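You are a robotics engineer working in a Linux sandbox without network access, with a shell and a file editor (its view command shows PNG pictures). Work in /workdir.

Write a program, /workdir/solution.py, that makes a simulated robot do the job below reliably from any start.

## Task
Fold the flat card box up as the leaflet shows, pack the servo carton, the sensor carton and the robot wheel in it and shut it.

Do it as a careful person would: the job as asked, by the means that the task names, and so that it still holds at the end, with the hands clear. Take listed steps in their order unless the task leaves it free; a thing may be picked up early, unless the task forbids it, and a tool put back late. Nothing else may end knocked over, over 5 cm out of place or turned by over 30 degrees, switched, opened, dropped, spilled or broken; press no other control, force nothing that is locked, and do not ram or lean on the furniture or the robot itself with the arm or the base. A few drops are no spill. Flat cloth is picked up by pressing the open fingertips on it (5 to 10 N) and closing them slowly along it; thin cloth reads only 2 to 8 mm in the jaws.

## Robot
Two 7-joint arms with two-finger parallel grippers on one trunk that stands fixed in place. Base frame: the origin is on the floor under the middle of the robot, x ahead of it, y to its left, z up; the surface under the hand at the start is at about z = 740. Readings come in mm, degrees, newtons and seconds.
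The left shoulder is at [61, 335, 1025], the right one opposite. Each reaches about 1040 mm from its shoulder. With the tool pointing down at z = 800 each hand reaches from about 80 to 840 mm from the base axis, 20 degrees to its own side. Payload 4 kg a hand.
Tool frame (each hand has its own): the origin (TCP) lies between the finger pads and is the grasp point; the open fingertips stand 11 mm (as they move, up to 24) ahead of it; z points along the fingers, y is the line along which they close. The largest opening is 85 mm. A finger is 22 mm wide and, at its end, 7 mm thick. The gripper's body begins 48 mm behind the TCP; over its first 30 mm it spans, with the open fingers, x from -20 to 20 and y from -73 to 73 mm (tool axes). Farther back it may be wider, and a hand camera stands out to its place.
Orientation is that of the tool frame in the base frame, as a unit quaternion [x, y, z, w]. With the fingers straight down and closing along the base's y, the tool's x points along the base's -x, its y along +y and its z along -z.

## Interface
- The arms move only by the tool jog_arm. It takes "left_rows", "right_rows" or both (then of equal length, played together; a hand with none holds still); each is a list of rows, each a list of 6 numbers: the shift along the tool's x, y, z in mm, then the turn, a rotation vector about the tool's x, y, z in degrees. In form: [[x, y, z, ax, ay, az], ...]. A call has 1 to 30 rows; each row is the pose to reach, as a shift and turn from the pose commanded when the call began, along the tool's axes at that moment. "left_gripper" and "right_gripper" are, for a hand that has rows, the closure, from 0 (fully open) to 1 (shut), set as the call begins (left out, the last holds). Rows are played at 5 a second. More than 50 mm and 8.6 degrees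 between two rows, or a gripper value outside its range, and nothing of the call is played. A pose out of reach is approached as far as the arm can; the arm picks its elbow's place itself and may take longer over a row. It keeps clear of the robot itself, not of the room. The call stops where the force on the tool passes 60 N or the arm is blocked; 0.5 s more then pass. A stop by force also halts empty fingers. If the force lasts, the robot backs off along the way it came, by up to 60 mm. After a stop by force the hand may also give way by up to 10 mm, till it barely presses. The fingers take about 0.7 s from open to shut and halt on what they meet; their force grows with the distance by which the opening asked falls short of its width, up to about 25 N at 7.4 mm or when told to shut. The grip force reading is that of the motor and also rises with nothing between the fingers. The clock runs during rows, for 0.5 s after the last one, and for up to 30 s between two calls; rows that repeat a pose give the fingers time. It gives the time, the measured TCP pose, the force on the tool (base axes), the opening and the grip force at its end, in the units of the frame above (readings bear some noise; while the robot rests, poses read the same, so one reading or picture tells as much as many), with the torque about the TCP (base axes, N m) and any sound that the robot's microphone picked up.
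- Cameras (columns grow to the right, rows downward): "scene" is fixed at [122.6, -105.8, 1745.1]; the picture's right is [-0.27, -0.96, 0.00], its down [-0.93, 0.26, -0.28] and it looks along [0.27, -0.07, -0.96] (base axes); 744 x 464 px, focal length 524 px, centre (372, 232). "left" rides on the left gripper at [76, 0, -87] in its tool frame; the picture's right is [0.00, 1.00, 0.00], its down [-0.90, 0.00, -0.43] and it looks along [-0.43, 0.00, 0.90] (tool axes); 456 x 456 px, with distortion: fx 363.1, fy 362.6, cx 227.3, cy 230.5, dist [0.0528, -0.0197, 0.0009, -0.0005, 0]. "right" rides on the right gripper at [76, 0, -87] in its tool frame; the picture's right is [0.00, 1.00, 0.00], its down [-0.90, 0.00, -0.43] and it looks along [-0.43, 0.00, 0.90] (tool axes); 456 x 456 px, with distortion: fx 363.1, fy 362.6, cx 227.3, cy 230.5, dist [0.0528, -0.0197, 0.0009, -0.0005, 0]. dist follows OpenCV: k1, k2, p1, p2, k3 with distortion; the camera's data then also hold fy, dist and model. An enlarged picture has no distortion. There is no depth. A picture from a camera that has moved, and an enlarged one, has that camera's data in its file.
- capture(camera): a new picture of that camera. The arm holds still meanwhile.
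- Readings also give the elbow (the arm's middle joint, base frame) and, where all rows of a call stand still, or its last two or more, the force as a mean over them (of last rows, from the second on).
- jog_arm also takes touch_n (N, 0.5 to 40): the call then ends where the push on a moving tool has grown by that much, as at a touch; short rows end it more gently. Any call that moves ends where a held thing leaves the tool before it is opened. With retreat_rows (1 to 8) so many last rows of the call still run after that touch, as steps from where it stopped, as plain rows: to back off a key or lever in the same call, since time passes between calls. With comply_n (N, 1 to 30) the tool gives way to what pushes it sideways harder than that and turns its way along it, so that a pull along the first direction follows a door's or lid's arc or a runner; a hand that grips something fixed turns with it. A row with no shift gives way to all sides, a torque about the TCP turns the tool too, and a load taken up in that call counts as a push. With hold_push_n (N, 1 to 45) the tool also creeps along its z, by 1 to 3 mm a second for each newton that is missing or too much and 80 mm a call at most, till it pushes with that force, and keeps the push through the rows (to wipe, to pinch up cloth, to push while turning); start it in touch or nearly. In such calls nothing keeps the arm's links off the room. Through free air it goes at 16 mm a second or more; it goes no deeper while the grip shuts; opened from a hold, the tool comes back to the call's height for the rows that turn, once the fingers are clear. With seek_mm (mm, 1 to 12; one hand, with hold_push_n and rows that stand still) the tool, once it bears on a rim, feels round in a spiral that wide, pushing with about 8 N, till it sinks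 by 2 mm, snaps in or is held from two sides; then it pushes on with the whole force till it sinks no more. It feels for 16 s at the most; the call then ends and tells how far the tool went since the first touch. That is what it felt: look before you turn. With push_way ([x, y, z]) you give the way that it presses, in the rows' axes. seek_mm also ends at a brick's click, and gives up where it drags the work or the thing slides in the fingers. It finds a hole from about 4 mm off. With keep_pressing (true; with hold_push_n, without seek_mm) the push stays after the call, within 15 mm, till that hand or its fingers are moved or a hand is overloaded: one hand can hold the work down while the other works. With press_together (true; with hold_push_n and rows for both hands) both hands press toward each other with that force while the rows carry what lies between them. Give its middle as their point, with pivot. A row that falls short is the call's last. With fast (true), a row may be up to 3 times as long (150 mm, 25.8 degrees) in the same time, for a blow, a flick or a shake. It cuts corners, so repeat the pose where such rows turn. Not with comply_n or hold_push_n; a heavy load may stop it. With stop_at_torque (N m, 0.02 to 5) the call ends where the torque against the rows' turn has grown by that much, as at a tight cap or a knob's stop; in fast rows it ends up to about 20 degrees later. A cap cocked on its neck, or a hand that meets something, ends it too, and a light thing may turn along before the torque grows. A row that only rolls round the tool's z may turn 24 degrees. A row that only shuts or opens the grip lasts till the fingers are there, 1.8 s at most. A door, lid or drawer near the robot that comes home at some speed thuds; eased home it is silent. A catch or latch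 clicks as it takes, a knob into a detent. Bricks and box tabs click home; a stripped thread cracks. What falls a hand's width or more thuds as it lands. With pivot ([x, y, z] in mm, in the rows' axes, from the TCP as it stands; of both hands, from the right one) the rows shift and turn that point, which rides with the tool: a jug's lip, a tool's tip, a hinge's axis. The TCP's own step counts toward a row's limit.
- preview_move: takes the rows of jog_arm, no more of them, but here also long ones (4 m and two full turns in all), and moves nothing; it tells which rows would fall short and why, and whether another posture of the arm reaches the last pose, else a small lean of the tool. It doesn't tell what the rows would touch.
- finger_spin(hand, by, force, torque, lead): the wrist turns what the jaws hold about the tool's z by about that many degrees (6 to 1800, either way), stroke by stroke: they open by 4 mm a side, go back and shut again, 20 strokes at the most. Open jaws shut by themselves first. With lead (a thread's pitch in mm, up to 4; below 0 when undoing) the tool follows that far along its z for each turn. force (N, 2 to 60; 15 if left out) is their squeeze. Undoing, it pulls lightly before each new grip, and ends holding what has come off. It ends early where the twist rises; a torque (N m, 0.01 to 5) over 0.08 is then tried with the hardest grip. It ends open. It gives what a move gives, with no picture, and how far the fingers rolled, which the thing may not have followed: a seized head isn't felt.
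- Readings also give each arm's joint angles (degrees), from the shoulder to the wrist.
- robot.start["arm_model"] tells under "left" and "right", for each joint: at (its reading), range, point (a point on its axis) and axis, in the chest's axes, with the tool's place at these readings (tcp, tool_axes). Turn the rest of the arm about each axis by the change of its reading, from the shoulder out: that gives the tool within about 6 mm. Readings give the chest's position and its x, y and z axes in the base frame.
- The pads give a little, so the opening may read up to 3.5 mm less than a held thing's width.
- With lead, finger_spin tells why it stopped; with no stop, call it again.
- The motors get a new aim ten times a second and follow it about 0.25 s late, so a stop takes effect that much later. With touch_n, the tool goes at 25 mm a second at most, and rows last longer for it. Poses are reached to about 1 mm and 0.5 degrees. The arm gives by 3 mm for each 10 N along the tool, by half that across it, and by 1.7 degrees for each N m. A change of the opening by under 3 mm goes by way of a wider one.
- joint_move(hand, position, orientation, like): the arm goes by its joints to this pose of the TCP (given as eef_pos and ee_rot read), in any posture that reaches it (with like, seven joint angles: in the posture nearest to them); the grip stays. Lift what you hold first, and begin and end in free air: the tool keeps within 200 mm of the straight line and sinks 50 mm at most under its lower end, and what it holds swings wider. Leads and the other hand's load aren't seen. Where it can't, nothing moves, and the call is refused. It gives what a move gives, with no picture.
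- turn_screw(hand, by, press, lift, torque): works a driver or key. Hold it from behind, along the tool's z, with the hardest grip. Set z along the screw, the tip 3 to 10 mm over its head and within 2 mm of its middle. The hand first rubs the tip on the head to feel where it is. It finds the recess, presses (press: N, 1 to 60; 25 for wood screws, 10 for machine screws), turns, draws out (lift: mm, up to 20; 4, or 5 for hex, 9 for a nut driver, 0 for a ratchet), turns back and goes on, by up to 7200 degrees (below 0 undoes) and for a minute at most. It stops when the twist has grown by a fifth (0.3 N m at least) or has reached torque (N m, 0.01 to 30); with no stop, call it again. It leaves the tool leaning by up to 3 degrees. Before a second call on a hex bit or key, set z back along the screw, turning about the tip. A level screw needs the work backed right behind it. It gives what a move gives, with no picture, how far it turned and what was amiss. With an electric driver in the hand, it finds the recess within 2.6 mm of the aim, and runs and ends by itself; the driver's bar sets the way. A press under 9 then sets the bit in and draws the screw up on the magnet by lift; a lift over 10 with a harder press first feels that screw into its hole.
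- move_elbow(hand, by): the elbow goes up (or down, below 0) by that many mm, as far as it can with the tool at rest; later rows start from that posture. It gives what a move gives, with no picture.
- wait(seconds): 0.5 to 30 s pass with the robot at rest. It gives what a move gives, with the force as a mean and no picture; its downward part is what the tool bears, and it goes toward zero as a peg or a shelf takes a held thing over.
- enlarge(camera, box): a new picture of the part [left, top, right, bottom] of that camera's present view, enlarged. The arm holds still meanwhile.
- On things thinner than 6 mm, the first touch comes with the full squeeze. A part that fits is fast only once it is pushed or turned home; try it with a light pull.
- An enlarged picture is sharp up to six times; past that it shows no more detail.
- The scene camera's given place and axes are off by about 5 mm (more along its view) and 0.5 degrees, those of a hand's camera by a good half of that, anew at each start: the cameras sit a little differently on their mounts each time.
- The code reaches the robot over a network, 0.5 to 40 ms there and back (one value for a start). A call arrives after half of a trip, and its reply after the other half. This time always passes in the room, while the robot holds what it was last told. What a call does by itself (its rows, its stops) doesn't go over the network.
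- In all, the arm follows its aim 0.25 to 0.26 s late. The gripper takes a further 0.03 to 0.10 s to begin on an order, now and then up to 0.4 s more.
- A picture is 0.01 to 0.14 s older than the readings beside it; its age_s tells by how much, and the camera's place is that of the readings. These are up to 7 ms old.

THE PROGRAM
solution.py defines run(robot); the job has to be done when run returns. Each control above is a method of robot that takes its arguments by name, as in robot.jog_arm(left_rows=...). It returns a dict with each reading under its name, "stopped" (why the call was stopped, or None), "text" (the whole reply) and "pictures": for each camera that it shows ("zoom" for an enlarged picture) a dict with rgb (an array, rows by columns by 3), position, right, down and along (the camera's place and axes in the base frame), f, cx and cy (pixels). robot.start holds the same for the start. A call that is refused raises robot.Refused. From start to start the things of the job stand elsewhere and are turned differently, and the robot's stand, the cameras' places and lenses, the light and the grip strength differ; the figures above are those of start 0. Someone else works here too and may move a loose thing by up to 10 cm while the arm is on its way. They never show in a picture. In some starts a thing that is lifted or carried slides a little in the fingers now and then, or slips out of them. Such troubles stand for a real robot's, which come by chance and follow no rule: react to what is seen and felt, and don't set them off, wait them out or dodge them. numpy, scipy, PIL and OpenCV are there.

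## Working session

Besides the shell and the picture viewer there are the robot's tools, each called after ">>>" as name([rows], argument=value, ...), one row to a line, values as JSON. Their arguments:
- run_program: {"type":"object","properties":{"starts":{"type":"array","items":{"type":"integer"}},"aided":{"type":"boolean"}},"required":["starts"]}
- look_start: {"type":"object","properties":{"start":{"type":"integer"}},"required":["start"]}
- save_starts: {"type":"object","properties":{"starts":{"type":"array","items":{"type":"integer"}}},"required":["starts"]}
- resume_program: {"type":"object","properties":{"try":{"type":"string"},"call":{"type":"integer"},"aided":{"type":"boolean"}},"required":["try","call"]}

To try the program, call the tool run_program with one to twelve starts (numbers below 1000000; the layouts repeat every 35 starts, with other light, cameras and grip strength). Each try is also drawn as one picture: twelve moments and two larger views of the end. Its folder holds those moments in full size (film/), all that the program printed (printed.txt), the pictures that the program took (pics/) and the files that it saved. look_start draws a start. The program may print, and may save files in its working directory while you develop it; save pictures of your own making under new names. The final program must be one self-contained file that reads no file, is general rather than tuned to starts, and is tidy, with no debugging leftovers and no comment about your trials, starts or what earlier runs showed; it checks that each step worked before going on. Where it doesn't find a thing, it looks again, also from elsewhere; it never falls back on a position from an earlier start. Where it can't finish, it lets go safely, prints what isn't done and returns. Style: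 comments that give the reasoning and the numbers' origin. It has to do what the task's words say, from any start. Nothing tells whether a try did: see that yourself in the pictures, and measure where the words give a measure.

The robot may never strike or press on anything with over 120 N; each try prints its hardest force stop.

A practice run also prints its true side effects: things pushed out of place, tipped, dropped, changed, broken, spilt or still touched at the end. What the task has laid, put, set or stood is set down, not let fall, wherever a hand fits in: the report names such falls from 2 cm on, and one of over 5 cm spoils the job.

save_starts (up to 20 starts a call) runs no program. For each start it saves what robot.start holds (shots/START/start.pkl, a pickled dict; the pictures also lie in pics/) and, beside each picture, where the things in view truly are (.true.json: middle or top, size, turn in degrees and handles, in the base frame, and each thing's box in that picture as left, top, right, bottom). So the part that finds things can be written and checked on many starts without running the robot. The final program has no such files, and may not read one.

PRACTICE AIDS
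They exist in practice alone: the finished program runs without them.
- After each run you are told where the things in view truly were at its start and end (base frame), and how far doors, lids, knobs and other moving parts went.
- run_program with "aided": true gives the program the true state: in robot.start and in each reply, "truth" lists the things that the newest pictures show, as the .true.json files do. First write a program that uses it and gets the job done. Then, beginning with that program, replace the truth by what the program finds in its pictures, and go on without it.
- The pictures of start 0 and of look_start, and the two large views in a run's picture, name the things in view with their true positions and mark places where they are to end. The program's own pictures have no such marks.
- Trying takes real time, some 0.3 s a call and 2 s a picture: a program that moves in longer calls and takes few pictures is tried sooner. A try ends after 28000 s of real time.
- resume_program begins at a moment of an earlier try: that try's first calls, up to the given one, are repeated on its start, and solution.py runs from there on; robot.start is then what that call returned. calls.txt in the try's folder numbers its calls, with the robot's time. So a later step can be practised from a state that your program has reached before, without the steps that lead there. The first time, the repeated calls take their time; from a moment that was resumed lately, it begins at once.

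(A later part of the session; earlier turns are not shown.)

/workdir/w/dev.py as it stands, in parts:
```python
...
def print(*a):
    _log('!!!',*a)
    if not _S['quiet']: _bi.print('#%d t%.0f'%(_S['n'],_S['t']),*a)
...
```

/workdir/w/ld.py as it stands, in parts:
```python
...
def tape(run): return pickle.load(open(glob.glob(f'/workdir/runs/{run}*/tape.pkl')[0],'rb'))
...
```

```bash
cd /workdir; cat p/h_fold.py
```

```text
# ---------------------------------------------------------------- folding

NEAR, FAR, FRONT, BACK = vec(1, 0), vec(-1, 0), vec(0, -1), vec(0, 1)
HOME = {"left": (0, -100), "right": (0, 230)}  # each camera sees its half of the box from here
ABOVE = 80.0        # fingertip height that clears upright walls
ON_CARD = 2.2       # what a fingertip pressed on the card reads
WALL_TOP = WALL + CARD
TABLE_FRICTION = 0.35  # of the card, measured by dragging it
HOLD_FORCE = 35.0   # with that friction it bears the push of a prying finger
# A crease yields to 4.3 N at the panel's edge; a finger's friction of 0.57 needs 8 N for that.
PRY_FORCE = 12.0
SLIDE_FORCE = 18.0
JAM_FORCE = 30.0    # no crease takes more than 21 N


class Folder:
    """Both hands' work on the box. Places are in the box frame."""

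    def __init__(self, scene):
        self.scene, self.arms = scene, scene.arms
        self.seen = True  # whether the box has been looked at since it was last touched

    @property
    def box(self):
        return self.scene.box

    # ---- ways to move

    def tip(self, x, y, z, camera, lean=0.0, edge=0, load=(0, 0, 0), aside=(0, 0)):
        """The shut fingertip at a place, the camera on one side, the hand leaning to that side.

        edge +1 steers the tip's edge on the camera's side and -1 the other one, not its middle.
        aside is a further lean, by (x, y) degrees.
        """
        axes = self.box.axes
        return Spot(self.box.origin + axes @ (x, y, z), axes @ pointing_down(camera, camera * lean + aside),
                    vec(edge * TIP_HALF, 0, TIP), axes @ load)

    def lead(self, name, *spots, most=JAM_FORCE, **options):
        """Lead one hand through spots; at the end it may feel at most this much beyond their load."""
        self.arms.move(**options, **{name: spots})
        if np.linalg.norm(self.arms[name].force) - np.linalg.norm(spots[-1].load) > most:
            raise Snag(f"the card has jammed against the {name} hand")

    def stand_by(self, left=FRONT, right=BACK):
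        self.arms.hover(left=self.tip(*HOME["left"], LOOK_HEIGHT - TIP, left),
                        right=self.tip(*HOME["right"], LOOK_HEIGHT - TIP, right))

    @contextmanager
    def pinned(self, name, x, y, camera, lean=0.0, z=ON_CARD, force=HOLD_FORCE, aside=(0, 0)):
        """Hold the card down with one hand. It loads and unloads in place, so as not to drag it."""
        def at(height, load=0.0):
            along_finger = np.tan(np.radians(camera * lean + aside)) * (height - z)
            return self.tip(*((x, y) + along_finger), height, camera, lean, int(lean > 0), (0, 0, load), aside)

        self.lead(name, at(z + 12))
        try:
            self.lead(name, at(z), at(z, force), speed=35, dwell=0.4)
            if self.arms[name].force[2] < 0.6 * force:
                raise Snag(f"the {name} hand does not bear on the card")
            yield
        finally:
            self.lead(name, at(z), at(z + 8), speed=50, most=np.inf)
            self.lead(name, at(max(ABOVE, z + 12)))

    def stroke(self, hinge, way):
        """Spots for a finger that works a panel from outside: (mm out from the crease, height)."""
        def at(out, z, lean=0.0, push=0.0):
            return self.tip(*(hinge + way * out), z, way, lean, edge=-1, load=(*(way * push), 0))
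        return at

    def pry(self, name, hinge, way, length):
        """Raise a flat panel's edge by friction, so far that it stays off the table.

        Gives the crease's place as the finger has felt it.
        """
        at, low = self.stroke(hinge, way), -2.0  # poses are good to 1 mm, so this is on the table
        self.lead(name, at(length + 5, ABOVE), at(length + 5, 8))
        self.lead(name, at(length + 5, low), speed=25)
        for _ in range(3):
            spot = at(length, low, push=PRY_FORCE)
            self.lead(name, spot, speed=25, dwell=0.4)
            hand, outward = self.arms[name], self.box.axes @ (*way, 0)
            hinge = hinge + way * ((hand.pose[0] + hand.pose[1] @ spot.point - spot.place) @ outward)
            at = self.stroke(hinge, way)
            if hand.force @ outward > 0.75 * PRY_FORCE:
                break
        else:
            raise Snag("the finger does not find the card's edge")
        # As yet only the tip's corner bears on the edge, and it would slip over a steep panel. After
        # a small lift the creases' friction keeps the edge 1 to 3 mm up, against the finger's face.
        self.lead(name, at(length, 6, push=PRY_FORCE), at(length + 4, 6), speed=20)
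        self.lead(name, at(length + 4, low), speed=25)
        self.lead(name, at(length, low, push=PRY_FORCE), speed=25)
        self.lead(name, *[at(*length * heading(angle), push=PRY_FORCE) for angle in (4, 10, 20, 30)],
                  at(*length * heading(40), push=PRY_FORCE - 3), speed=length / 5 + 5, dwell=0.4)
        self.lead(name, at(*length * heading(25)), at(length + 6, length / 5), speed=40)
        return hinge

    def bend(self, name, panel, hinge, way, length, over, dwell):
        """Fold a panel of the flat card up and on to the angle over, and let it spring back."""
        if self.box.state[panel] < 8:
            hinge = self.pry(name, hinge, way, length)
        else:
            self.lead(name, self.stroke(hinge, way)(length + 6, ABOVE))
        at = self.stroke(hinge, way)
        # The tip goes under the raised edge and pushes the panel upright with its face. Leaning
        # out by 10 degrees keeps the finger's thicker link off the card.
        self.lead(name, at(length + 6, 3), speed=60)
        path = [at(length - 6, 3), *[at(*(length * heading(angle) - (6, 10)), lean) for angle, lean in ((25, 2), (35, 5), (45, 10))],
                at(0, 24, 10)]
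        for angle in np.linspace(100, over, 7):  # then it presses on the panel 8 mm inside its edge
            c, s = heading(angle)
            path.append(at((length - 8) * c + 1.5 * s - 2, min(1.5 + (length - 8) * s - 1.5 * c, 24 + (angle - 90) / 3),
                           min(10, (180 - angle) / 3)))
        self.lead(name, *path, speed=28, dwell=dwell)  # a crease sets more while it is held
        self.lead(name, at(-15, 32, 10), at(30, 32, 10), at(30, ABOVE), speed=75)

    def inspect(self, *goals):
        """Look at the box from right over it; a second time if it has moved, to miss nothing."""
        angles = {name: self.box.state[name] for goal in goals for name in goal}
        for _ in range(2):
            before = self.box.pose
            self.box.state.update(angles)
            self.stand_by()
            self.scene.look(*goals)
            if abs((self.box.pose - before) * (1, 1, 3)).max() < 12:
                break
        self.seen = True

    def work(self, action, slack, *goals):
        """Do a step of the leaflet and check it. The first crease of each goal is the one judged."""
        def pending():
            return [name for name, angle in (next(iter(goal.items())) for goal in goals)
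                    if abs(self.box.state[name] - angle) > slack]

        if not self.seen:
            self.inspect(*goals)
        if pending():
            self.seen = False
            try:
                action(pending())
            finally:
                self.inspect(*goals)
        if pending():
            raise Snag(", ".join(f"the {name} is at {self.box.state[name]:.0f} degrees" for name in pending()))

    # ---- bringing the blank to its place

    def slide(self, poses, tips):
        """Drag the blank with two fingertips; they grip it better than the table does."""
        def spots(pose, z, press=0.0, before=None):
            """Both fingertips at a pose of the blank; friction holds them back toward the pose before."""
            places = np.insert(placed(tips, pose), 2, TABLE_Z + z, axis=1)
            back = placed(tips, pose if before is None else before) - places[:, :2]
            drag = TABLE_FRICTION * back / np.maximum(np.linalg.norm(back, axis=1, keepdims=True), 0.5)
            return {name: Spot(place, self.arms[name].upright(place + (0, 0, TIP), yaw), vec(0, 0, TIP), press * vec(*pull, 1))
                    for name, yaw, place, pull in zip(("left", "right"), (90, -90), places, drag)}

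        def through(*stops, **options):
            self.arms.move(**options, **{name: [stop[name] for stop in stops] for name in stops[0]})

        self.arms.hover(**spots(poses[0], LOOK_HEIGHT - TIP))
        self.scene.look()
        if np.linalg.norm(placed(tips, self.box.pose) - placed(tips, poses[0]), axis=1).max() > 12:
            return  # it has been moved; the way has to be planned anew
        through(spots(poses[0], 14), width=0)
        through(spots(poses[0], ON_CARD), spots(poses[0], ON_CARD, SLIDE_FORCE), speed=35, dwell=0.2)
        try:
            self.box.state.update(zip(("x", "y", "yaw"), poses[-1]))
            through(*[spots(pose, ON_CARD, SLIDE_FORCE, before) for before, pose in zip(poses, poses[1:])],
                    speed=35, dwell=0.4)  # much faster and they skid
            through(spots(poses[-1], ON_CARD), spots(poses[-1], 10), speed=25)
        finally:
            self.arms.hover(**spots(poses[-1], LOOK_HEIGHT - TIP))
            self.scene.look()

    def calibrate(self):
        """See the flat blank from two sides with each camera, which fixes it and the mounts to 1 mm."""
        self.stand_by()
        views = self.scene.look()
        self.stand_by(NEAR, FAR)
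        if fit_box(self.box, views + [self.arms.view(name) for name in HOME], calibrate=True) < GOOD_FIT:
            raise Snag("the pictures of the blank do not agree")

    # ---- the leaflet's steps

    def fold_pair(self, pending, kind, crease, y, length, over):
        """Fold the sides or the wings. The other hand holds in line with the push, or the card spins."""
        self.stand_by(NEAR, FAR)
        for folder, holder, way, side, end in (("left", "right", NEAR, "near", BACK), ("right", "left", FAR, "far", FRONT)):
            if f"{side} {kind}" in pending:
                # The holder leans toward its own shoulder, which keeps the forearms apart; its
                # tip then stands on a corner, 2 mm lower than its middle.
                hold, aside = way[0] * (30 - crease), 15 * end
                self.arms.move(width=0, **{folder: [self.tip(way[0] * (crease + length + 16), y, 140, way)],
                                           holder: [self.tip(hold, y + 35 * end[1], 140, -way, aside=aside)]})
                with self.pinned(holder, hold, y, -way, z=ON_CARD + 2, aside=aside):
                    self.bend(folder, f"{side} {kind}", vec(way[0] * crease, y), way, length, over, dwell=4)

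    def fold_sides(self):
        # Bent to 165 degrees a side springs back to 90; its ears meet the floor and are bent outward.
        self.work(lambda pending: self.fold_pair(pending, "side", HALF_WIDTH, 0, WALL, 165), 20,
                  *[{f"{side} side": 90, f"{side} front ear": -35, f"{side} back ear": -35} for side in ("near", "far")])

    @contextmanager
    def floor_pinned(self, left=FRONT):
        """The right hand holds the floor, leaning out of the way of the left one at the front."""
        self.stand_by(left)
        self.lead("right", self.tip(0, 60, 100, BACK, 25, edge=1), width=0)
        with self.pinned("right", 0, 60, BACK, 25):
            yield

    def lean_sides(self, sides, start, end):
        """Push sides with a finger that goes from x = start to end. Their creases' friction lets
        them stay anywhere between about 80 and 91 degrees."""
        with self.floor_pinned():
            for sx in (1 if side.startswith("near") else -1 for side in sides):
                above, clear, pushed = (self.tip(sx * x, -45, z, FRONT) for x, z in ((start, ABOVE), (start, 32), (end, 32)))
                self.lead("left", above, clear, speed=150, width=0, most=8)
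                self.lead("left", pushed, speed=30, dwell=0.6)
                self.lead("left", clear, above, speed=75)

    def sweep_ears(self, name, camera, pending):
        """Lead a finger round each ear's crease, 38 mm out, from outside it to 170 degrees."""
        for side, sx in (("near", 1), ("far", -1)):
            def at(angle, z=22.0):
                c, s = heading(angle)
                along, normal = vec(-sx * s, camera[1] * c), vec(sx * c, camera[1] * s)
                finger = CARD / 2 + FINGER_THICKNESS * abs(c) + TIP_HALF * abs(s)
                return self.tip(*(vec(sx * (HALF_WIDTH + CARD / 2), camera[1] * EAR_CREASE) + 38 * along + finger * normal), z, camera)

            if any(ear.startswith(side) for ear in pending):  # an ear gives way to 3 N
                self.lead(name, at(-70, ABOVE), at(-70), speed=125, most=8)
                self.lead(name, *map(at, range(-55, 171, 15)), speed=60, dwell=2, most=10)
                self.lead(name, *map(at, range(140, 59, -20)), at(60, ABOVE), speed=125)

    def fold_ears(self):
        def action(pending):
            # A side has to lean out a little, or its ears' lower corners dig into the card below.
            upright = [side for side in ("near side", "far side") if self.box.state[side] > 85]
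            if upright:
                self.lean_sides(upright, 60, 88)
            self.stand_by()
            for end, folder, holder, camera, y, lean, force in (("back", "right", "left", BACK, -120, 15, 25),
                                                                ("front", "left", "right", FRONT, 60, 25, HOLD_FORCE)):
                ears = [ear for ear in pending if end in ear]
                if ears:
                    self.arms.move(width=0, **{folder: [self.tip(0, camera[1] * 140, 100, camera)],
                                               holder: [self.tip(0, y, 100, -camera, lean, edge=1)]})
                    with self.pinned(holder, 0, y, -camera, lean, force=force):
                        self.sweep_ears(folder, camera, ears)

        self.work(action, 30, *[{f"{side} {end} ear": 88, f"{side} side": 80} for side in ("near", "far") for end in ("front", "back")])

    def square_sides(self):
        """Stand the sides upright again; while they lean out, the ears' tops would jam the front wall."""
        self.work(lambda sides: self.lean_sides(sides, 126, 100), 4, {"near side": 91}, {"far side": 91})

    def roll_front(self):
        """Raise the front wall and roll its top and the inner wall over the ears."""
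        def action(_):
            hinge, length = vec(0, -HALF_DEPTH), FRONT_EDGE - HALF_DEPTH
            with self.floor_pinned():
                self.lead("left", self.stroke(hinge, FRONT)(length + 6, 120), width=0)
                if self.box.state["front wall"] < 8:
                    hinge = self.pry("left", hinge, FRONT, length)
                at = self.stroke(hinge, FRONT)
                self.lead("left", at(length + 6, 5), speed=80)
                self.lead("left", at(length - 6, 5), *[at(*(length * heading(angle) - (5, 15)), lean) for angle, lean
                                                       in ((20, 2), (30, 5), (45, 10), (60, 10), (75, 10))], at(0, 93, 5), speed=40)
                # This path stays on the inner wall as it swings down, until the tabs meet the floor.
                self.lead("left", *[at(*point) for point in ((-15, 91), (-32, 86), (-42, 76), (-48, 66), (-52, 56), (-54, 46),
                                                             (-54, 36), (-50, 26), (-51, 16), (-47, 6), (-42, 6))], speed=22, dwell=1.5)
                self.lead("left", at(-46, 20), at(-42, 110), speed=50)

        self.work(action, 15, {"front wall": 52, "wall top": 57, "inner wall": 35})

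    def lock_front(self):
        """Pinch the inner wall against the front wall, then press the tabs down into their slots."""
        def jaws(width, *points, **options):
            """Lead the outer finger's pad through (y, z, lean toward the front)."""
            self.lead("left", *[self.tip(0, y, z, FAR)._replace(axes=self.box.axes @ pointing_down(FAR, FRONT * lean),
                                                                point=vec(0, -width / 2, fingertips_ahead(width)))
                                for y, z, lean in points], width=width, **options)

        def action(_):
            self.arms.heard = ""
            with self.floor_pinned(FAR):
                # The jaws straddle the roll, stand the front wall up, and turn upright as they come
                # down, so that the inner finger wipes the inner wall down to the floor.
                jaws(58, (-160, 90, 30), (-150, 50, 52), (-122, 36, 52), speed=150)
                try:
                    jaws(52, (-100, 40, 50), (-79, 42, 50), speed=30, dwell=0.2)
                    jaws(35, (-79, 45, 45), dwell=0.4)
                    jaws(35, (-79, 43, 20), (-79, 30, 17), (-79, 20, 10), (-80, 10, 4), (-81, 4, 0), speed=20, dwell=0.4)
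                    jaws(0, (-72, 6, 0), speed=15, dwell=0.8)
                    jaws(0, (-78, 7, 0), speed=15, dwell=1.5)
                    if self.arms["left"].width > 13:  # three layers of card are 9 to 10 mm
                        raise Snag("the inner wall is not home")
                finally:
                    self.arms.stay("left", width=min(self.arms["left"].width + 20, OPENING), dwell=0.6)
                    self.lead("left", self.tip(0, -78, 110, FAR), speed=100)
                for x in (0, 50, -50):
                    if x == 0 or self.arms.heard.count("click") < 2:
                        self.lead("left", self.tip(x, -75, ABOVE, FAR), width=0, dwell=0.4)
                        with self.pinned("left", x, -75, FAR, z=WALL_TOP - 1, force=22):
                            pass

        self.work(action, 8, {"front wall": 90, "wall top": 90, "inner wall": 90})

    def on_tray(self, tilt, y, z):
        """Where a point (y, z) of the tray is when that is rocked back by tilt."""
        c, s = heading(tilt)
        y, z = y - HALF_DEPTH, z - CARD / 2
        return HALF_DEPTH + y * c + z * s, CARD / 2 - y * s + z * c

    def raise_back(self):
        """Bend the back wall up against the tray. Pulling at the lid would bend the lid's own
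        crease instead, so the wall is held flat and the tray is tipped up to it."""
        def at(tilt, out=0.0):
            return self.tip(0, *self.on_tray(tilt, -HALF_DEPTH - CARD / 2 - out, 22), FRONT, edge=-1)

        def action(_):
            self.stand_by()
            start = self.box.state["tilt"]
            self.arms.move(width=0, left=[self.tip(0, -100, 160, FRONT)], right=[self.tip(0, 112, 100, BACK, 35, edge=1)])
            with self.pinned("right", 0, 112, BACK, 35):
                self.lead("left", at(start, 8))
                self.lead("left", at(start, -7), speed=25, dwell=0.2)  # the arm's give makes that about 7 N
                self.lead("left", *[at(tilt, -7) for tilt in (3, 8, 15, 22, 30, 40, 50, 60, 70, 80, 88, 92) if tilt > start],
                          speed=60, dwell=1.5)
                self.lead("left", *[at(tilt, -6) for tilt in (85, 75, 65, 55, 47)], at(47, 25), speed=75)

        self.work(action, 12, {"back wall": 32, "tilt": 32})

    def fold_wings(self):
        # Bent flat they rest at 98 degrees, leaning in far enough to pass inside the sides.
        self.work(lambda pending: self.fold_pair(pending, "wing", LID_HALF_WIDTH, 215, WING, 180), 12,
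                  {"near wing": 98}, {"far wing": 98}, {"back wall": 32, "tilt": 32})

    def fold_flap(self):
        """The flap is left at about 70 degrees: its spring against the inner wall keeps the lid shut."""
        def action(_):
            self.stand_by()
            self.arms.move(width=0, left=[self.tip(0, 180, 170, FRONT)], right=[self.tip(0, FLAP_CREASE + FLAP + 16, 170, BACK)])
            with self.pinned("left", 0, 180, FRONT):
                self.bend("right", "flap", vec(0, FLAP_CREASE), BACK, FLAP, 120, dwell=3)

        self.work(action, 15, {"flap": 69}, {"back wall": 32, "tilt": 32})

    def lower_tray(self):
        """Rock the box onto its floor again, which lifts the lid off the table."""
        def action(_):
            self.stand_by()
            tilts = np.linspace(self.box.state["tilt"], 0, 5)
            path = [self.tip(0, *self.on_tray(tilt, -80, WALL_TOP + 1), FRONT) for tilt in tilts]
            self.lead("left", path[0]._replace(place=path[0].place + (0, 0, 30)), width=0)
            self.lead("left", *path, speed=50, dwell=0.6)

        self.work(action, 5, {"tilt": 0, "back wall": 30})

    def shut_lid(self):
        def on_lid(opening, radius):
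            """The right fingertip on the lid, when that is open by so many degrees."""
            c, s = heading(opening)
            return self.tip(0, HALF_DEPTH - radius * c + 1.5 * s, WALL + 1.5 + radius * s + 1.5 * c, BACK, 25, edge=-1)

        def behind(angle, radius, offset):
            """The same fingertip behind the back wall and the lid, while they swing up as one."""
            return self.tip(0, *((HALF_DEPTH, 1.5) + radius * heading(angle) + offset), BACK, 25, edge=-1)

        def tucker(y, z):
            return self.tip(0, y, z, FRONT, 15, edge=-1)

        def action(_):
            self.stand_by()
            start = self.box.state["back wall"] - 4
            self.arms.move(width=0, left=[self.tip(0, -78, 90, FRONT, 40, edge=1)],
                           right=[self.tip(0, 300, 220, BACK, 25, edge=-1), behind(start, 207, (14, -14))])
            # The left hand holds the front wall until the flap comes near it.
            with self.pinned("left", 0, -78, FRONT, 40, z=WALL_TOP - 1, force=25):
                self.lead("right", *[behind(angle, 207, (-9, -14)) for angle in (26, 35, 45, 55, 65) if angle > start], speed=75)
                self.lead("right", *[behind(*point, (1.5, 0)) for point in ((72, 175), (80, 155), (90, 135))], speed=60)
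                self.lead("right", *[on_lid(*point) for point in ((75, 75), (60, 65), (48, 55), (35, 48))], speed=40)
            self.lead("left", self.tip(0, -135, 100, FRONT, 40, edge=1), speed=100)
            # With the lid 20 degrees open it pushes the flap in past the inner wall, and goes down with it.
            self.arms.move(speed=40, left=[tucker(-110, 105)], right=[on_lid(20, 45)])
            self.lead("left", tucker(-80, 97), tucker(-70, 88), tucker(-63, 84), speed=30, dwell=0.2)
            self.arms.move(speed=20, dwell=0.2, left=[tucker(-68, 64)], right=[on_lid(9, 45)])
            self.lead("left", tucker(-85, 70), tucker(-90, 120), speed=60)
            self.arms.move(speed=40, left=[self.tip(0, -72, 110, FRONT)], right=[on_lid(0, 45)])
            # The tip spans the lid's end and the wall's top, so the lid stops flush with that.
            self.lead("left", self.tip(0, -72, WALL_TOP, FRONT), self.tip(0, -72, WALL_TOP, FRONT, load=(0, 0, 12)), speed=30, dwell=6)
            self.arms.move(speed=50, left=[self.tip(0, -72, 90, FRONT)], right=[on_lid(40, 50)])

        self.work(action, 8, {"lid": 90, "back wall": 90, "flap": 88})
```

```bash
cd /workdir; cat w/dev.py; ls runs/049_start33 runs/049_start33/film; tail -30 runs/049_start33/printed.txt
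```

```text
# ---- dev only
import pickle as _pk, traceback as _tb, sys as _sys, builtins as _bi, time as _tm
np.set_printoptions(precision=1,suppress=True,linewidth=250)
_LOG=open('log.txt','w'); _S={'n':0,'truth':{},'quiet':bool(_RESUME),'scene':None,'t':0}
def _log(*a):
    if not _S['quiet']: _bi.print(*a,file=_LOG,flush=True)
def print(*a):
    _log('!!!',*a)
    if not _S['quiet']: _bi.print('#%d t%.0f'%(_S['n'],_S['t']),*a)
_NM={'left':'far','right':'near'}
def _name(k):
    w=k[14:].replace('lid wing','wing').replace('lid flap','flap').split(); return ' '.join(_NM.get(x,x) for x in w)
_sh=lambda k:''.join(w[0] for w in k.split())+('' if ' ' in k else k[1:3])
def _ang():
    T=_S['truth']; d={_name(k):t['now'] for k,t in T.items() if k.startswith('flat card box ') and 'now' in t}
    if 'flat card box' in T: d['tilt']=T['flat card box']['tilt']
    return d
def _tpose():
    b=_S['truth'].get('flat card box')
    if not b: return None
    t=b['tilt'] if _ang().get('back wall',0)>5 else 0
    return vec(*(vec(*b['centre'][:2])-heading(b['yaw']+90)*81.5*(1-np.cos(np.radians(t)))),b['yaw'])
class _Tape:
    def __init__(s,robot):
        s.r=robot; s.Refused=robot.Refused; s.log=[]; s.old=[]; s.start=robot.start; s.last={}
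        if _RESUME:
            st,old=_pk.load(open('/workdir/runs/%s/tape.pkl'%_RESUME[0],'rb')); s.start=st; s.old=old[:_RESUME[1]]
        for t in s.start.get('truth',[]): _S['truth'][t['name']]=t
    def __getattr__(s,name):
        def f(**k):
            i=len(s.log)
            if i<len(s.old):
                if s.old[i][0]!=name: _bi.print('TAPE MISMATCH',i+1,s.old[i][0],name)
                r=s.old[i][2]
                if i==len(s.old)-1: _S['quiet']=False
            else:
                try: r=getattr(s.r,name)(**k)
                except s.Refused as e: r=e
            s.log.append((name,k,r if isinstance(r,dict) else str(r))); _S['n']=len(s.log)
            if not isinstance(r,dict): _log('REFUSED',name,r); raise s.Refused(str(r))
            for t in r.get('truth',[]): _S['truth'][t['name']]=t
            if name!='capture': s.note(name,k,r)
            return r
        return f
    def note(s,name,k,r):
        fr=_sys._getframe(2); who=[]
        while fr:
            n=fr.f_code.co_name
            if n not in('call','play','move','lead','through','jaws','<lambda>','__enter__','__exit__','action','work','persist','run','_run') and len(who)<2 and not n.startswith('<'): who.append(n)
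            fr=fr.f_back
        _S['t']=r['time']; out=['#%d t%.0f %s'%(_S['n'],r['time'],'<'.join(who))]
        sc=_S['scene']; p=sc.box.pose if sc and sc.box else None
        B,O=(turn((0,0,1),p[2]),vec(p[0],p[1],740)) if p is not None else (np.eye(3),vec(0,0,740))
        for h in('left','right'):
            if h+'_rows' in k or k.get('hand')==h:
                R=Rotation.from_quat(r[h+'_ee_rot']).as_matrix(); F=np.array(r.get(h+'_mean force',r[h+'_ft_force']))
                out.append('%s%s F%s w%.0f'%(h[0].upper(),B.T@(np.array(r[h+'_eef_pos'])+24*R[:,2]-O),B.T@F,r[h+'_gripper_width']))
                if name=='joint_move': out.append(str(np.round(r[h+'_joint angles']).astype(int)))
        a={n:round(v) for n,v in _ang().items()}
        out+=['%s %d'%(_sh(n),v) for n,v in a.items() if v!=s.last.get(n,0)]; s.last=a
        tp=_tpose()
        if tp is not None and p is not None and np.abs(np.r_[tp[:2]-p[:2],wrap(tp[2]-p[2])]).max()>2: out.append('box%s'%np.r_[B[:2,:2].T@(tp[:2]-p[:2]),wrap(tp[2]-p[2])])
        out+=[l[:140] for l in r['text'].split('\n') if not l.startswith(('time','chest','left_','right_','left joints','right joints','truth','stops so far'))]
        _log(*out)
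def _report(tag):
    sc=_S['scene']; b=sc.box
    if b is None: return
    a=_ang(); tp=_tpose(); T=_S['truth']
    err=np.r_[b.axes[:2,:2].T@(b.pose[:2]-tp[:2]),wrap(b.pose[2]-tp[2])] if tp is not None else ''
    _log('==',tag,'pose',b.pose,'err',err,'q',_S.get('q'),' '.join('%s %.0f/%.0f'%(_sh(n),b.state[n],a.get(n,np.nan)) for n in b.state if n not in('x','y','yaw') and (abs(b.state[n])>1 or abs(a.get(n,0))>1.5)),
         *['%s%s'%(n[:3],p[:2]-T[n]['centre'][:2]) for n,p in sc.parts.items() if n in T and np.abs(p[:2]-T[n]['centre'][:2]).max()>2.5])
def _after(cls,m):
    f=getattr(cls,m)
    def g(self,*a,**k):
        _S['scene']=self if cls is Scene else self.scene
        try: return f(self,*a,**k)
        finally: _report(m)
    g.__name__='_run'; g.__code__=g.__code__.replace(co_name='_run'); setattr(cls,m,g)
for _c,_m in((Scene,'survey'),(Scene,'look'),(Folder,'calibrate'),(Carrier,'sees')): _after(_c,_m)
_LOOKS=[]; _lk=Scene.look
def _run(self,*goals):
    rec=dict(n=_S['n'],goals=goals,known=dict(self.box.state),mounts={k:v.copy() for k,v in self.arms.mounts.items()}); _LOOKS.append(rec)
    try: return _lk(self,*goals)
    finally: rec.update(truth=_ang(),tpose=_tpose(),est=dict(self.box.state))
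Scene.look=_run
_fit=fit_box
def fit_box(*a,**k):
    q=_fit(*a,**k); _S['q']=round(q,2); return q
_persist=persist
def persist(what,step):
    _log('#####',what)
    if _STOP and what.startswith(_STOP): raise SystemExit
    return _persist(what,step)
_run=run
def run(robot):
    t=_Tape(robot)
    try: _run(t)
    except SystemExit: pass
    except Exception: _bi.print(_tb.format_exc()[-900:]); _log(_tb.format_exc())
    finally: _pk.dump(_LOOKS,open('looks.pkl','wb')); _pk.dump((t.start,t.log),open('tape.pkl','wb')); _log('cpu',_tm.process_time())
runs/049_start33:
calls.txt
film
film.png
log.txt
looks.pkl
pics
printed.txt
solution.py
tape.pkl

runs/049_start33/film:
00_0s.png
01_47s.png
02_83s.png
03_123s.png
04_161s.png
05_203s.png
06_255s.png
07_316s.png
08_394s.png
09_552s.png
10_685s.png
11_805s.png
#401 t804 The box is folded, packed and shut.
```

View /workdir/runs/049_start33/film.png

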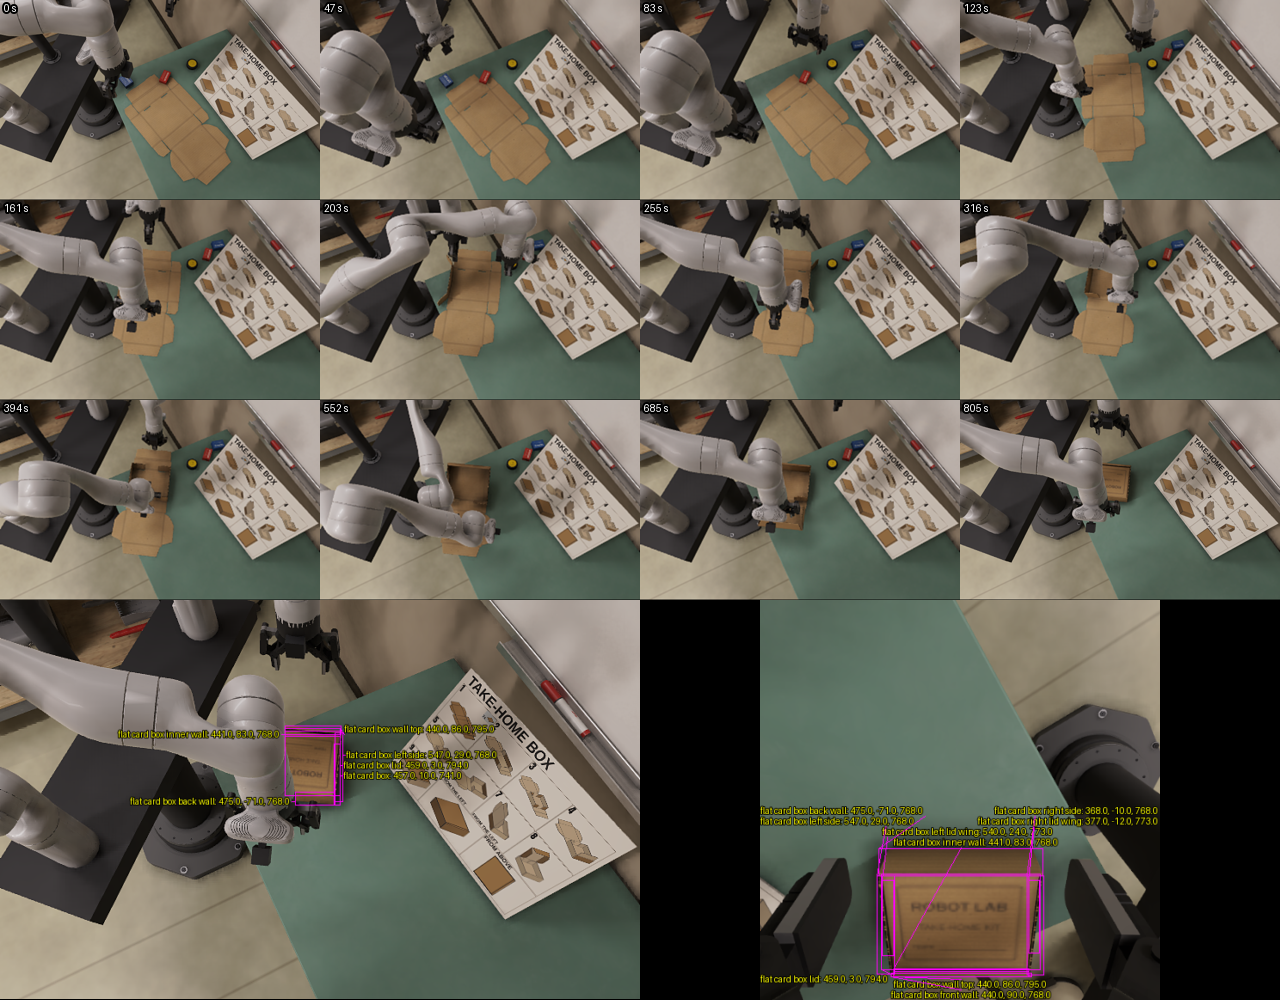

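```bash
cd /workdir; nproc; tail -45 runs/049_start33/log.txt | cut -c1-260
```

```text
2
#361 t738 withdraw<bring L[ 36.1 -30.1 231. ] F[-0.5 -0.4 -0.8] w85
##### pack the robot wheel
#362 t739 withdraw<approach L[ 36.6 -29.7 231.2] F[ 0.1 -0.1  0.5] w85
#363 t741 swing<approach L[-125.8 -142.8  229.6] F[-0.5  0.2  0.3] w85 [   6   32  -19   75   10   75 -115]
#364 t742 approach<bring L[-194.  -127.8  117.2] F[-0.7  0.1  0.3] w85
#365 t743 stay<sees L[-193.7 -128.3  116.7] F[-0.  -0.2 -0.1] w85
== sees pose [ 457.5    9.8 -167.8] err [-0.7 -0.7  0.2] q 0.98 fw 89/90 wt 90/90 iw 90/90 bw 36/36 fla 69/68 ns 91/91 nw 101/100 nbe 87/88 nfe 87/90 fs 90/89 fw 100/100 fbe 90/90 ffe 93/90
#367 t744 take<bring L[-194.1 -127.    44.6] F[ 1.  -0.1  0.9] w69
#368 t746 take<bring L[-193.3 -127.7    2.7] F[-0.5  0.   0.1] w69
#369 t748 stay<take L[-193.4 -128.     3.7] F[ 0.5 -0.3  1.6] w54
#370 t752 carry<bring L[ 1.2 37.6 72. ] F[-0.2  0.6 -0.7] w54
#371 t755 set_down<bring L[-1.9 37.8  6.7] F[-0.6 -0.4 -0.4] w54 stopped in row 2 (left hand): the force on the tool changed by as much as was asked; the commanded pose now lies on the row's line, as far a
#372 t756 stay<bring L[-1.9 38.1  5.9] F[-0.1 -0.2  0.1] w66
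#373 t758 lift<bring L[  0.7  37.2 113.9] F[-0.6 -0.3  0.1] w66
#374 t759 stay<sees L[  0.4  37.5 114.1] F[-0.1 -0.4 -0. ] w85
== sees pose [ 457.5    9.8 -167.8] err [-0.7 -0.7  0.2] q 0.98 fw 89/90 wt 90/90 iw 90/90 bw 36/36 fla 69/68 ns 91/91 nw 101/100 nbe 87/88 nfe 87/90 fs 90/89 fw 100/100 fbe 90/90 ffe 93/90
#376 t760 withdraw<bring L[  0.3  36.4 227.5] F[-0.9  0.2  1.2] w85
##### shut the lid
#377 t762 hover<stand_by L[  2.8 -99.8 228.2] F[ 0.1 -0.3  0.2] w85 R[ -0.6 230.6 229.8] F[-0.5  0.6  0.3] w85
#378 t763 swing<hover L[  -0.6 -100.1  230. ] F[-0.5  0.3  0.1] w85 [  18   21  -18   91    7   69 -139]
#379 t766 shut_lid<_run_code L[ -1.2 -70.6  97.1] F[ 0.2 -0.2  0.2] w0 R[ -1.9 282.5  93.3] F[ 0.  -0.4  0. ] w0
#380 t766 pinned<shut_lid L[  0.1 -79.8  74.3] F[-0.6 -0.1  0.5] w0
#381 t768 pinned<shut_lid L[ -0.5 -70.2  62.6] F[-1.4 -1.1 24.2] w0 wt 89
#382 t771 shut_lid<_run_code R[  0.4 170.  170.6] F[ 0.6 -0.5 -0.1] w0 lid 3
#383 t773 shut_lid<_run_code R[ -0.5  93.3 130.4] F[-0.1  0.9 -0.3] w0 bw 87 lid 5 fla 67
#384 t776 shut_lid<_run_code R[-0.9 53.5 79.9] F[-1.1  1.3  3. ] w0 wt 90 nbe 90 bw 90 lid 52
#385 t777 pinned<shut_lid L[  0.4 -76.5  70.2] F[ 0.7 -0.6 -0.2] w0 lid 53
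#386 t778 pinned<shut_lid L[  0.5 -91.2  87.9] F[0.1 0.1 0.2] w0
#387 t779 shut_lid<_run_code L[  -0.6 -126.7  108.1] F[-0.6 -0.9  0.4] w0
#388 t780 shut_lid<_run_code L[  -0.5 -121.6  102.1] F[ 0.1 -0.9  0. ] w0 R[-1.1 49.3 69.6] F[-0.1 -0.3  5.3] w0 lid 67
#389 t783 shut_lid<_run_code L[ -0.5 -75.   81.3] F[ 1.1 -3.3  1.2] w0 bw 88 lid 72 fla 103
#390 t785 shut_lid<_run_code L[ -0.1 -79.1  60.2] F[-0.4 -2.6 -1. ] w0 R[-1.6 47.9 64.9] F[ 3.4  2.8 13.9] w0 bw 90 lid 78 fla 104
#391 t787 shut_lid<_run_code L[   0.2 -100.7  116.9] F[-0.5 -0.3 -1.2] w0 lid 91 fla 90
#392 t789 shut_lid<_run_code L[ -0.2 -72.1 109.9] F[ 0.5 -0.3  0.4] w0 R[-1.6 47.2 58.7] F[ 3.6  3.2 15. ] w0 fs 90 lid 92 fla 88
#393 t795 shut_lid<_run_code L[  0.3 -72.4  55.6] F[-0.4  0.7  9. ] w0
#394 t798 shut_lid<_run_code L[  0.2 -72.5  55.6] F[-0.7  0.7  8.8] w0
#395 t800 shut_lid<_run_code L[  0.7 -72.6  90.9] F[-0.4  0.7 -0.8] w0 R[-0.6 54.8 83.6] F[ 0.2 -0.1  0.3] w0 bw 88 lid 93 fla 87
#396 t801 lift<hover L[ -0.3 -71.9 145.5] F[-0.2 -0.4 -1.1] w0 R[  0.5  54.  149.4] F[-0.1  0.7 -0.1] w0
#397 t802 hover<stand_by L[  -1.  -100.4  231.4] F[-0.2 -0.4  0.2] w86 R[ -1.1 230.3 231.7] F[ 0.2  0.1 -0.2] w85
#398 t804 swing<hover L[  -0.3 -100.   230. ] F[-0.8 -0.4 -0.2] w86 [  18   21  -17   91    6   68 -139]
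#399 t804 swing<hover R[ -0.7 230.2 230. ] F[-0.3 -0.4  0. ] w85 [  2  25 -18  86   8  70 -99]
== look pose [ 457.6   10.2 -167.8] err [-0.7 -0.1  0.2] q 0.98 fw 89/90 wt 90/90 iw 90/90 bw 87/88 lid 89/93 fla 88/87 ns 91/91 nw 101/100 nbe 87/90 nfe 87/90 fs 90/90 fw 100/100 fbe 90/90 ffe 93/90
##### take the hands away
!!! The box is folded, packed and shut.
cpu 10.068938346
```

```bash
cd /workdir; cat > w/ts.py <<'E'
import pickle,glob,sys,numpy as np
from scipy.spatial.transform import Rotation as R
for d in sorted(glob.glob('runs/'+sys.argv[1])):
    try: st,log=pickle.load(open(d+'/tape.pkl','rb'))
    except Exception as e: continue
    T={t['name']:t for t in st.get('truth',[])}; out=[]; held={}
    for i,(n,k,r) in enumerate(log):
        if not isinstance(r,dict): continue
        for t in r.get('truth',[]):
            nm=t['name']
            if nm in('servo carton','sensor carton','robot wheel','flat card box') and nm in T and 'left_eef_pos' in r:
                c=np.array(t['centre']); mv=np.linalg.norm(c-T[nm]['centre'])
                dist=min(np.linalg.norm(np.array(r[h+'_eef_pos'])-c) for h in('left','right'))
                if nm!='flat card box':
                    if dist<45 and 25<r['left_gripper_width']<60 and r['left_gripper_force']>8:
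                        rel=R.from_quat(r['left_ee_rot']).as_matrix().T@(c-r['left_eef_pos'])
                        if nm in held and np.linalg.norm(rel-held[nm])>2.5: out.append('#%d %s slid %s'%(i+1,nm[:3],(rel-held[nm]).round(0)))
                        held[nm]=rel
                    else:
                        held.pop(nm,None)
                        if mv>5 and dist>60: out.append('#%d %s moved %.0f d%.0f'%(i+1,nm[:3],mv,dist))
            T[nm]=t
    print(d[5:],out)
E
python3 w/ts.py '04[5-9]*'; grep -h "left the tool" runs/04[5-9]*/log.txt | cut -c1-150 | head
```

```text
045_start17 []
045_start2 []
045_start33 ['#22 ser slid [-0.  1.  4.]']
045_start5 []
046_start33 ['#22 ser slid [-0.  1.  4.]']
047_start15 ['#21 sen slid [ 0. -1.  6.]', '#195 ser moved 8 d199', '#203 ser moved 9 d183', '#203 sen moved 12 d251', '#203 rob moved 25 d242']
047_start19 ['#142 ser moved 37 d79']
047_start21 []
047_start23 []
047_start27 []
047_start31 []
047_start33 []
047_start6 ['#292 ser slid [ 1. -1.  4.]']
048_start31 []
049_start15 ['#326 sen slid [0. 0. 5.]']
049_start22 []
049_start25 []
049_start31 []
049_start33 ['#38 sen slid [0. 0. 3.]']
049_start34 ['#366 sen slid [ 0. -0.  9.]']
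```

```bash
cd /workdir; grep -n -E "^#(13[0-9]|14[0-9]) |^==|#####" runs/047_start19/log.txt | awk -F: '$1>140 && $1<185' | cut -c1-250; python3 - <<'E'
import pickle,numpy as np
st,log=pickle.load(open('/workdir/runs/047_start19/tape.pkl','rb'))
last=None
for i,(n,k,r) in enumerate(log):
    if isinstance(r,dict):
        for t in r.get('truth',[]):
            if t['name']=='servo carton':
                c=np.array(t['centre'])
                if last is None or np.linalg.norm(c-last)>1.5: print(i+1,n,c,t.get('yaw'),r.get('left_eef_pos'),r.get('right_eef_pos'))
                last=c
E
sed -n 318,332p <(grep "^#[0-9]" runs/049_start15/log.txt) | cut -c1-200 | head -0; grep -E "^#(36[3-9]|37[0-2]) |^== sees" runs/049_start34/log.txt | tail -14 | cut -c1-200
```

```text
141:#147 t315 lift<hover L[ -70.5 -114.   146.7] F[0.1 1.2 0.3] w0 R[  0.   87.4 149.2] F[ 0.4  0.2 -1. ] w0
142:#148 t317 hover<stand_by L[   1.2 -101.7  230. ] F[-0.3 -0.4 -1.1] w85 R[ -0.1 232.9 228.3] F[ 0.4 -0.5  0.7] w86
143:#149 t318 swing<hover L[  -0.1 -100.3  230.2] F[ 0.4 -0.2  0. ] w85 [  14   21  -19   91    7   69 -123]
145:== look pose [445.   28.6 179. ] err [-0.  -0.6  0. ] q 1.0 ns 81/79 nbe 88/90 nfe 85/90 fs 79/78 fbe 88/90 ffe 86/89 ser[0.6 2.9]
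146:##### square the sides
163:== look pose [444.   28.1 179.1] err [ 0.  -0.1  0.1] q 1.0 ns 92/91 nbe 88/90 nfe 85/90 fs 90/90 fbe 88/90 ffe 86/89
164:##### roll the front wall over
1 joint_move [430.  93. 752.] 179.0 [519.0, 160.6, 991.7] [329.7, -300.1, 1150.1]
20 jog_arm [430.  91. 752.] 180.0 [427.4, 91.1, 770.8] [449.5, -350.0, 1150.1]
21 jog_arm [655. 140. 783.] -180.0 [652.5, 139.6, 801.9] [449.5, -350.1, 1150.2]
22 jog_arm [656. 139. 752.] -180.0 [654.0, 138.7, 770.9] [449.5, -350.0, 1150.2]
142 jog_arm [623. 156. 752.] -180.0 [578.9, 100.5, 785.9] [443.7, -31.0, 768.5]
323 jog_arm [479.  63. 823.] -91.0 [478.8, 58.6, 837.6] [441.1, -200.5, 994.0]
324 jog_arm [481.  63. 755.] -91.0 [480.4, 59.0, 769.6] [441.1, -200.6, 994.0]
== sees pose [435.6  31.4 179.7] err [ 0.4 -0.4 -0.3] q 0.98 fw 90/90 wt 89/91 iw 90/88 bw 36/36 fla 68/68 ns 92/91 nw 101/100 nbe 93/89 nfe 91/90 fs 91/89 fw 100/100 fbe 89/89 ffe 89/90
== sees pose [435.6  31.4 179.7] err [ 0.4 -0.4 -0.3] q 0.98 fw 90/90 wt 89/91 iw 90/88 bw 36/36 fla 68/68 ns 92/91 nw 101/100 nbe 93/89 nfe 91/90 fs 91/89 fw 100/100 fbe 89/89 ffe 89/90
#363 t700 take<bring L[-240.1  -24.7   43.2] F[-0.5 -0.4  1. ] w50
#364 t702 take<bring L[-239.9  -24.4    2.2] F[ 0.  -0.1  0.7] w50
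#365 t704 stay<take L[-240.   -24.4    2.6] F[-0.3 -0.  -0.1] w36
#366 t707 carry<bring L[ 38.7 -29.7  74.5] F[ 0.2  0.2 -0.6] w36
#367 t710 set_down<bring L[ 36.9 -27.1  14.6] F[ 0.5 -0.3  0.9] w36 stopped in row 2 (left hand): the force on the tool changed by as much as was asked; the commanded pose now lies on the row's line, 
#368 t712 stay<bring L[ 36.8 -27.1  14.6] F[ 0.  -0.   0.1] w46
#369 t713 lift<bring L[ 38.6 -26.6 117.2] F[-0.5 -1.2 -0.2] w46
#370 t714 stay<sees L[ 38.8 -26.3 117. ] F[ 0.1  0.2 -0. ] w85
== sees pose [435.6  31.4 179.7] err [ 0.4 -0.4 -0.3] q 0.98 fw 90/90 wt 89/91 iw 90/88 bw 36/36 fla 68/68 ns 92/91 nw 101/100 nbe 93/89 nfe 91/90 fs 91/89 fw 100/100 fbe 89/89 ffe 89/90
#372 t716 withdraw<bring L[ 38.4 -25.9 230. ] F[-0.5  0.6  0. ] w85
== sees pose [435.6  31.4 179.7] err [ 0.4 -0.4 -0.3] q 0.98 fw 90/90 wt 89/91 iw 90/88 bw 36/36 fla 68/68 ns 92/91 nw 101/100 nbe 93/89 nfe 91/90 fs 91/89 fw 100/100 fbe 89/89 ffe 89/90
== sees pose [435.6  31.4 179.7] err [ 0.4 -0.4 -0.3] q 0.98 fw 90/90 wt 89/91 iw 90/88 bw 36/36 fla 68/68 ns 92/91 nw 101/100 nbe 93/89 nfe 91/90 fs 91/89 fw 100/100 fbe 89/89 ffe 89/90 ser[2.1 8.8] 
```

```bash
cd /workdir; grep -E "^#(13[5-9]|14[0-7]) " runs/047_start19/log.txt | cut -c1-250; grep "^==" runs/047_start19/log.txt | cut -c1-200 | head -14;  python3 - <<'E'
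import pickle,numpy as np
st,log=pickle.load(open('/workdir/runs/047_start19/tape.pkl','rb'))
for i in range(136,146):
    n,k,r=log[i]
    print(i+1,n,[ (t['name'][:3],t['centre'],t.get('yaw')) for t in r.get('truth',[]) if t['name'] in('servo carton','sensor carton','robot wheel')], r.get('left_eef_pos'))
E
```

```text
#135 t284 pinned<fold_ears L[  -1.8 -131.5   82.3] F[ 0.4  0.3 -0.1] w0 lid 1
#136 t286 fold_ears<_run_code L[  -0.5 -139.4   99.3] F[ 0.2 -0.2 -0.1] w0 R[ -0.   48.5 105.3] F[-0.   0.3  0.3] w0
#137 t287 pinned<fold_ears R[ 2.  55.3 17.3] F[ 0.5 -0.6 -0.3] w0
#138 t289 pinned<fold_ears R[-0.2 49.1  6.8] F[ 0.5 -0.8 34.2] w0 bw 0 lid 0
#139 t292 sweep_ears<fold_ears L[134.5 -76.5  21.1] F[ 0.7 -1.2  0. ] w0
#140 t298 sweep_ears<fold_ears L[ 70.3 -44.5  22.7] F[-0.4 -0.3  0.1] w0 nfe 163 ns 80
#141 t300 sweep_ears<fold_ears L[  69.  -111.    80.7] F[-0.9  0.2  0.5] w0 nfe 90 ns 79
#142 t303 sweep_ears<fold_ears L[-132.7  -74.7   21.9] F[-0.2  0.3  0.3] w0
#143 t310 sweep_ears<fold_ears L[-70.1 -43.6  21.6] F[ 0.5 -0.1  0.3] w0 fs 78 ffe 162
#144 t312 sweep_ears<fold_ears L[ -68.9 -112.5   81.3] F[-0.7  0.1 -0.1] w0 ffe 89
#145 t313 pinned<fold_ears R[ 0.2 55.  15.9] F[-0.7  1.  -0.7] w0
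#146 t314 pinned<fold_ears R[-0.2 88.8 85.6] F[0.4 0.3 1.3] w0
#147 t315 lift<hover L[ -70.5 -114.   146.7] F[0.1 1.2 0.3] w0 R[  0.   87.4 149.2] F[ 0.4  0.2 -1. ] w0
== survey pose [ 523.1 -180.4  143.7] err [ 0.3 -0.5 -0.3] q 1.0 
== sees pose [ 523.1 -180.4  143.7] err [ 0.3 -0.5 -0.3] q 1.0 
== sees pose [ 523.1 -180.4  143.7] err [ 0.3 -0.5 -0.3] q 1.0 
== sees pose [ 523.1 -180.4  143.7] err [ 0.3 -0.5 -0.3] q 1.0 
== sees pose [ 523.1 -180.4  143.7] err [ 0.3 -0.5 -0.3] q 1.0 
== look pose [ 523.  -180.4  143.7] err [ 0.4 -0.5 -0.3] q 1.0 
== look pose [458.2  15.1 175.3] err [-0.1 -1.1  0.3] q 1.0 
== look pose [458.   14.8 175.4] err [ 0.  -0.8  0.4] q 1.0 
== look pose [443.1  28.4 179.3] err [ 0.9 -0.4  0.3] q 1.0 
== look pose [443.1  28.6 179.3] err [ 0.9 -0.6  0.3] q 1.0 
== calibrate pose [443.5  28.  179.3] err [ 0.5 -0.   0.3] q 1.0 
== look pose [444.7  28.4 178.9] err [ 0.3 -0.4 -0.1] q 1.0 ns 109/90 nbe -35/-38 nfe 2/-38 fs 89/89 fbe -32/-32 ffe -31/-32
== look pose [445.   28.6 179. ] err [-0.  -0.6  0. ] q 1.0 ns 81/79 nbe 88/90 nfe 85/90 fs 79/78 fbe 88/90 ffe 86/89 ser[0.6 2.9]
== look pose [444.   28.1 179.1] err [ 0.  -0.1  0.1] q 1.0 ns 92/91 nbe 88/90 nfe 85/90 fs 90/90 fbe 88/90 ffe 86/89
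137 jog_arm [('ser', [656.0, 139.0, 752.0], -180.0), ('sen', [725.0, 138.0, 750.0], 15.0), ('rob', [684.0, 70.0, 750.0], -82.0)] [448.2, 168.3, 863.3]
138 jog_arm [('ser', [656.0, 139.0, 752.0], -180.0), ('sen', [725.0, 138.0, 750.0], 15.0), ('rob', [684.0, 70.0, 750.0], -82.0)] [447.8, 168.4, 863.5]
139 jog_arm [('ser', [656.0, 139.0, 752.0], -180.0), ('sen', [725.0, 138.0, 750.0], 15.0), ('rob', [684.0, 70.0, 750.0], -82.0)] [311.8, 107.7, 785.1]
140 jog_arm [('ser', [656.0, 139.0, 752.0], -180.0), ('sen', [725.0, 138.0, 750.0], 15.0), ('rob', [684.0, 70.0, 750.0], -82.0)] [375.4, 74.3, 786.7]
141 jog_arm [('ser', [656.0, 139.0, 752.0], -180.0), ('sen', [725.0, 138.0, 750.0], 15.0), ('rob', [684.0, 70.0, 750.0], -82.0)] [378.0, 140.8, 844.7]
142 jog_arm [('ser', [623.0, 156.0, 752.0], -180.0), ('sen', [725.0, 138.0, 750.0], 15.0), ('rob', [684.0, 70.0, 750.0], -82.0)] [578.9, 100.5, 785.9]
143 jog_arm [('ser', [623.0, 156.0, 752.0], -180.0), ('sen', [725.0, 138.0, 750.0], 15.0), ('rob', [684.0, 70.0, 750.0], -82.0)] [515.7, 70.6, 785.6]
144 jog_arm [('ser', [623.0, 156.0, 752.0], -180.0), ('sen', [725.0, 138.0, 750.0], 15.0), ('rob', [684.0, 70.0, 750.0], -82.0)] [515.8, 139.6, 845.3]
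145 jog_arm [('ser', [623.0, 156.0, 752.0], -180.0), ('sen', [725.0, 138.0, 750.0], 15.0), ('rob', [684.0, 70.0, 750.0], -82.0)] [515.9, 139.6, 845.3]
146 jog_arm [('ser', [623.0, 156.0, 752.0], -180.0), ('sen', [725.0, 138.0, 750.0], 15.0), ('rob', [684.0, 70.0, 750.0], -82.0)] [515.8, 139.6, 845.3]
```

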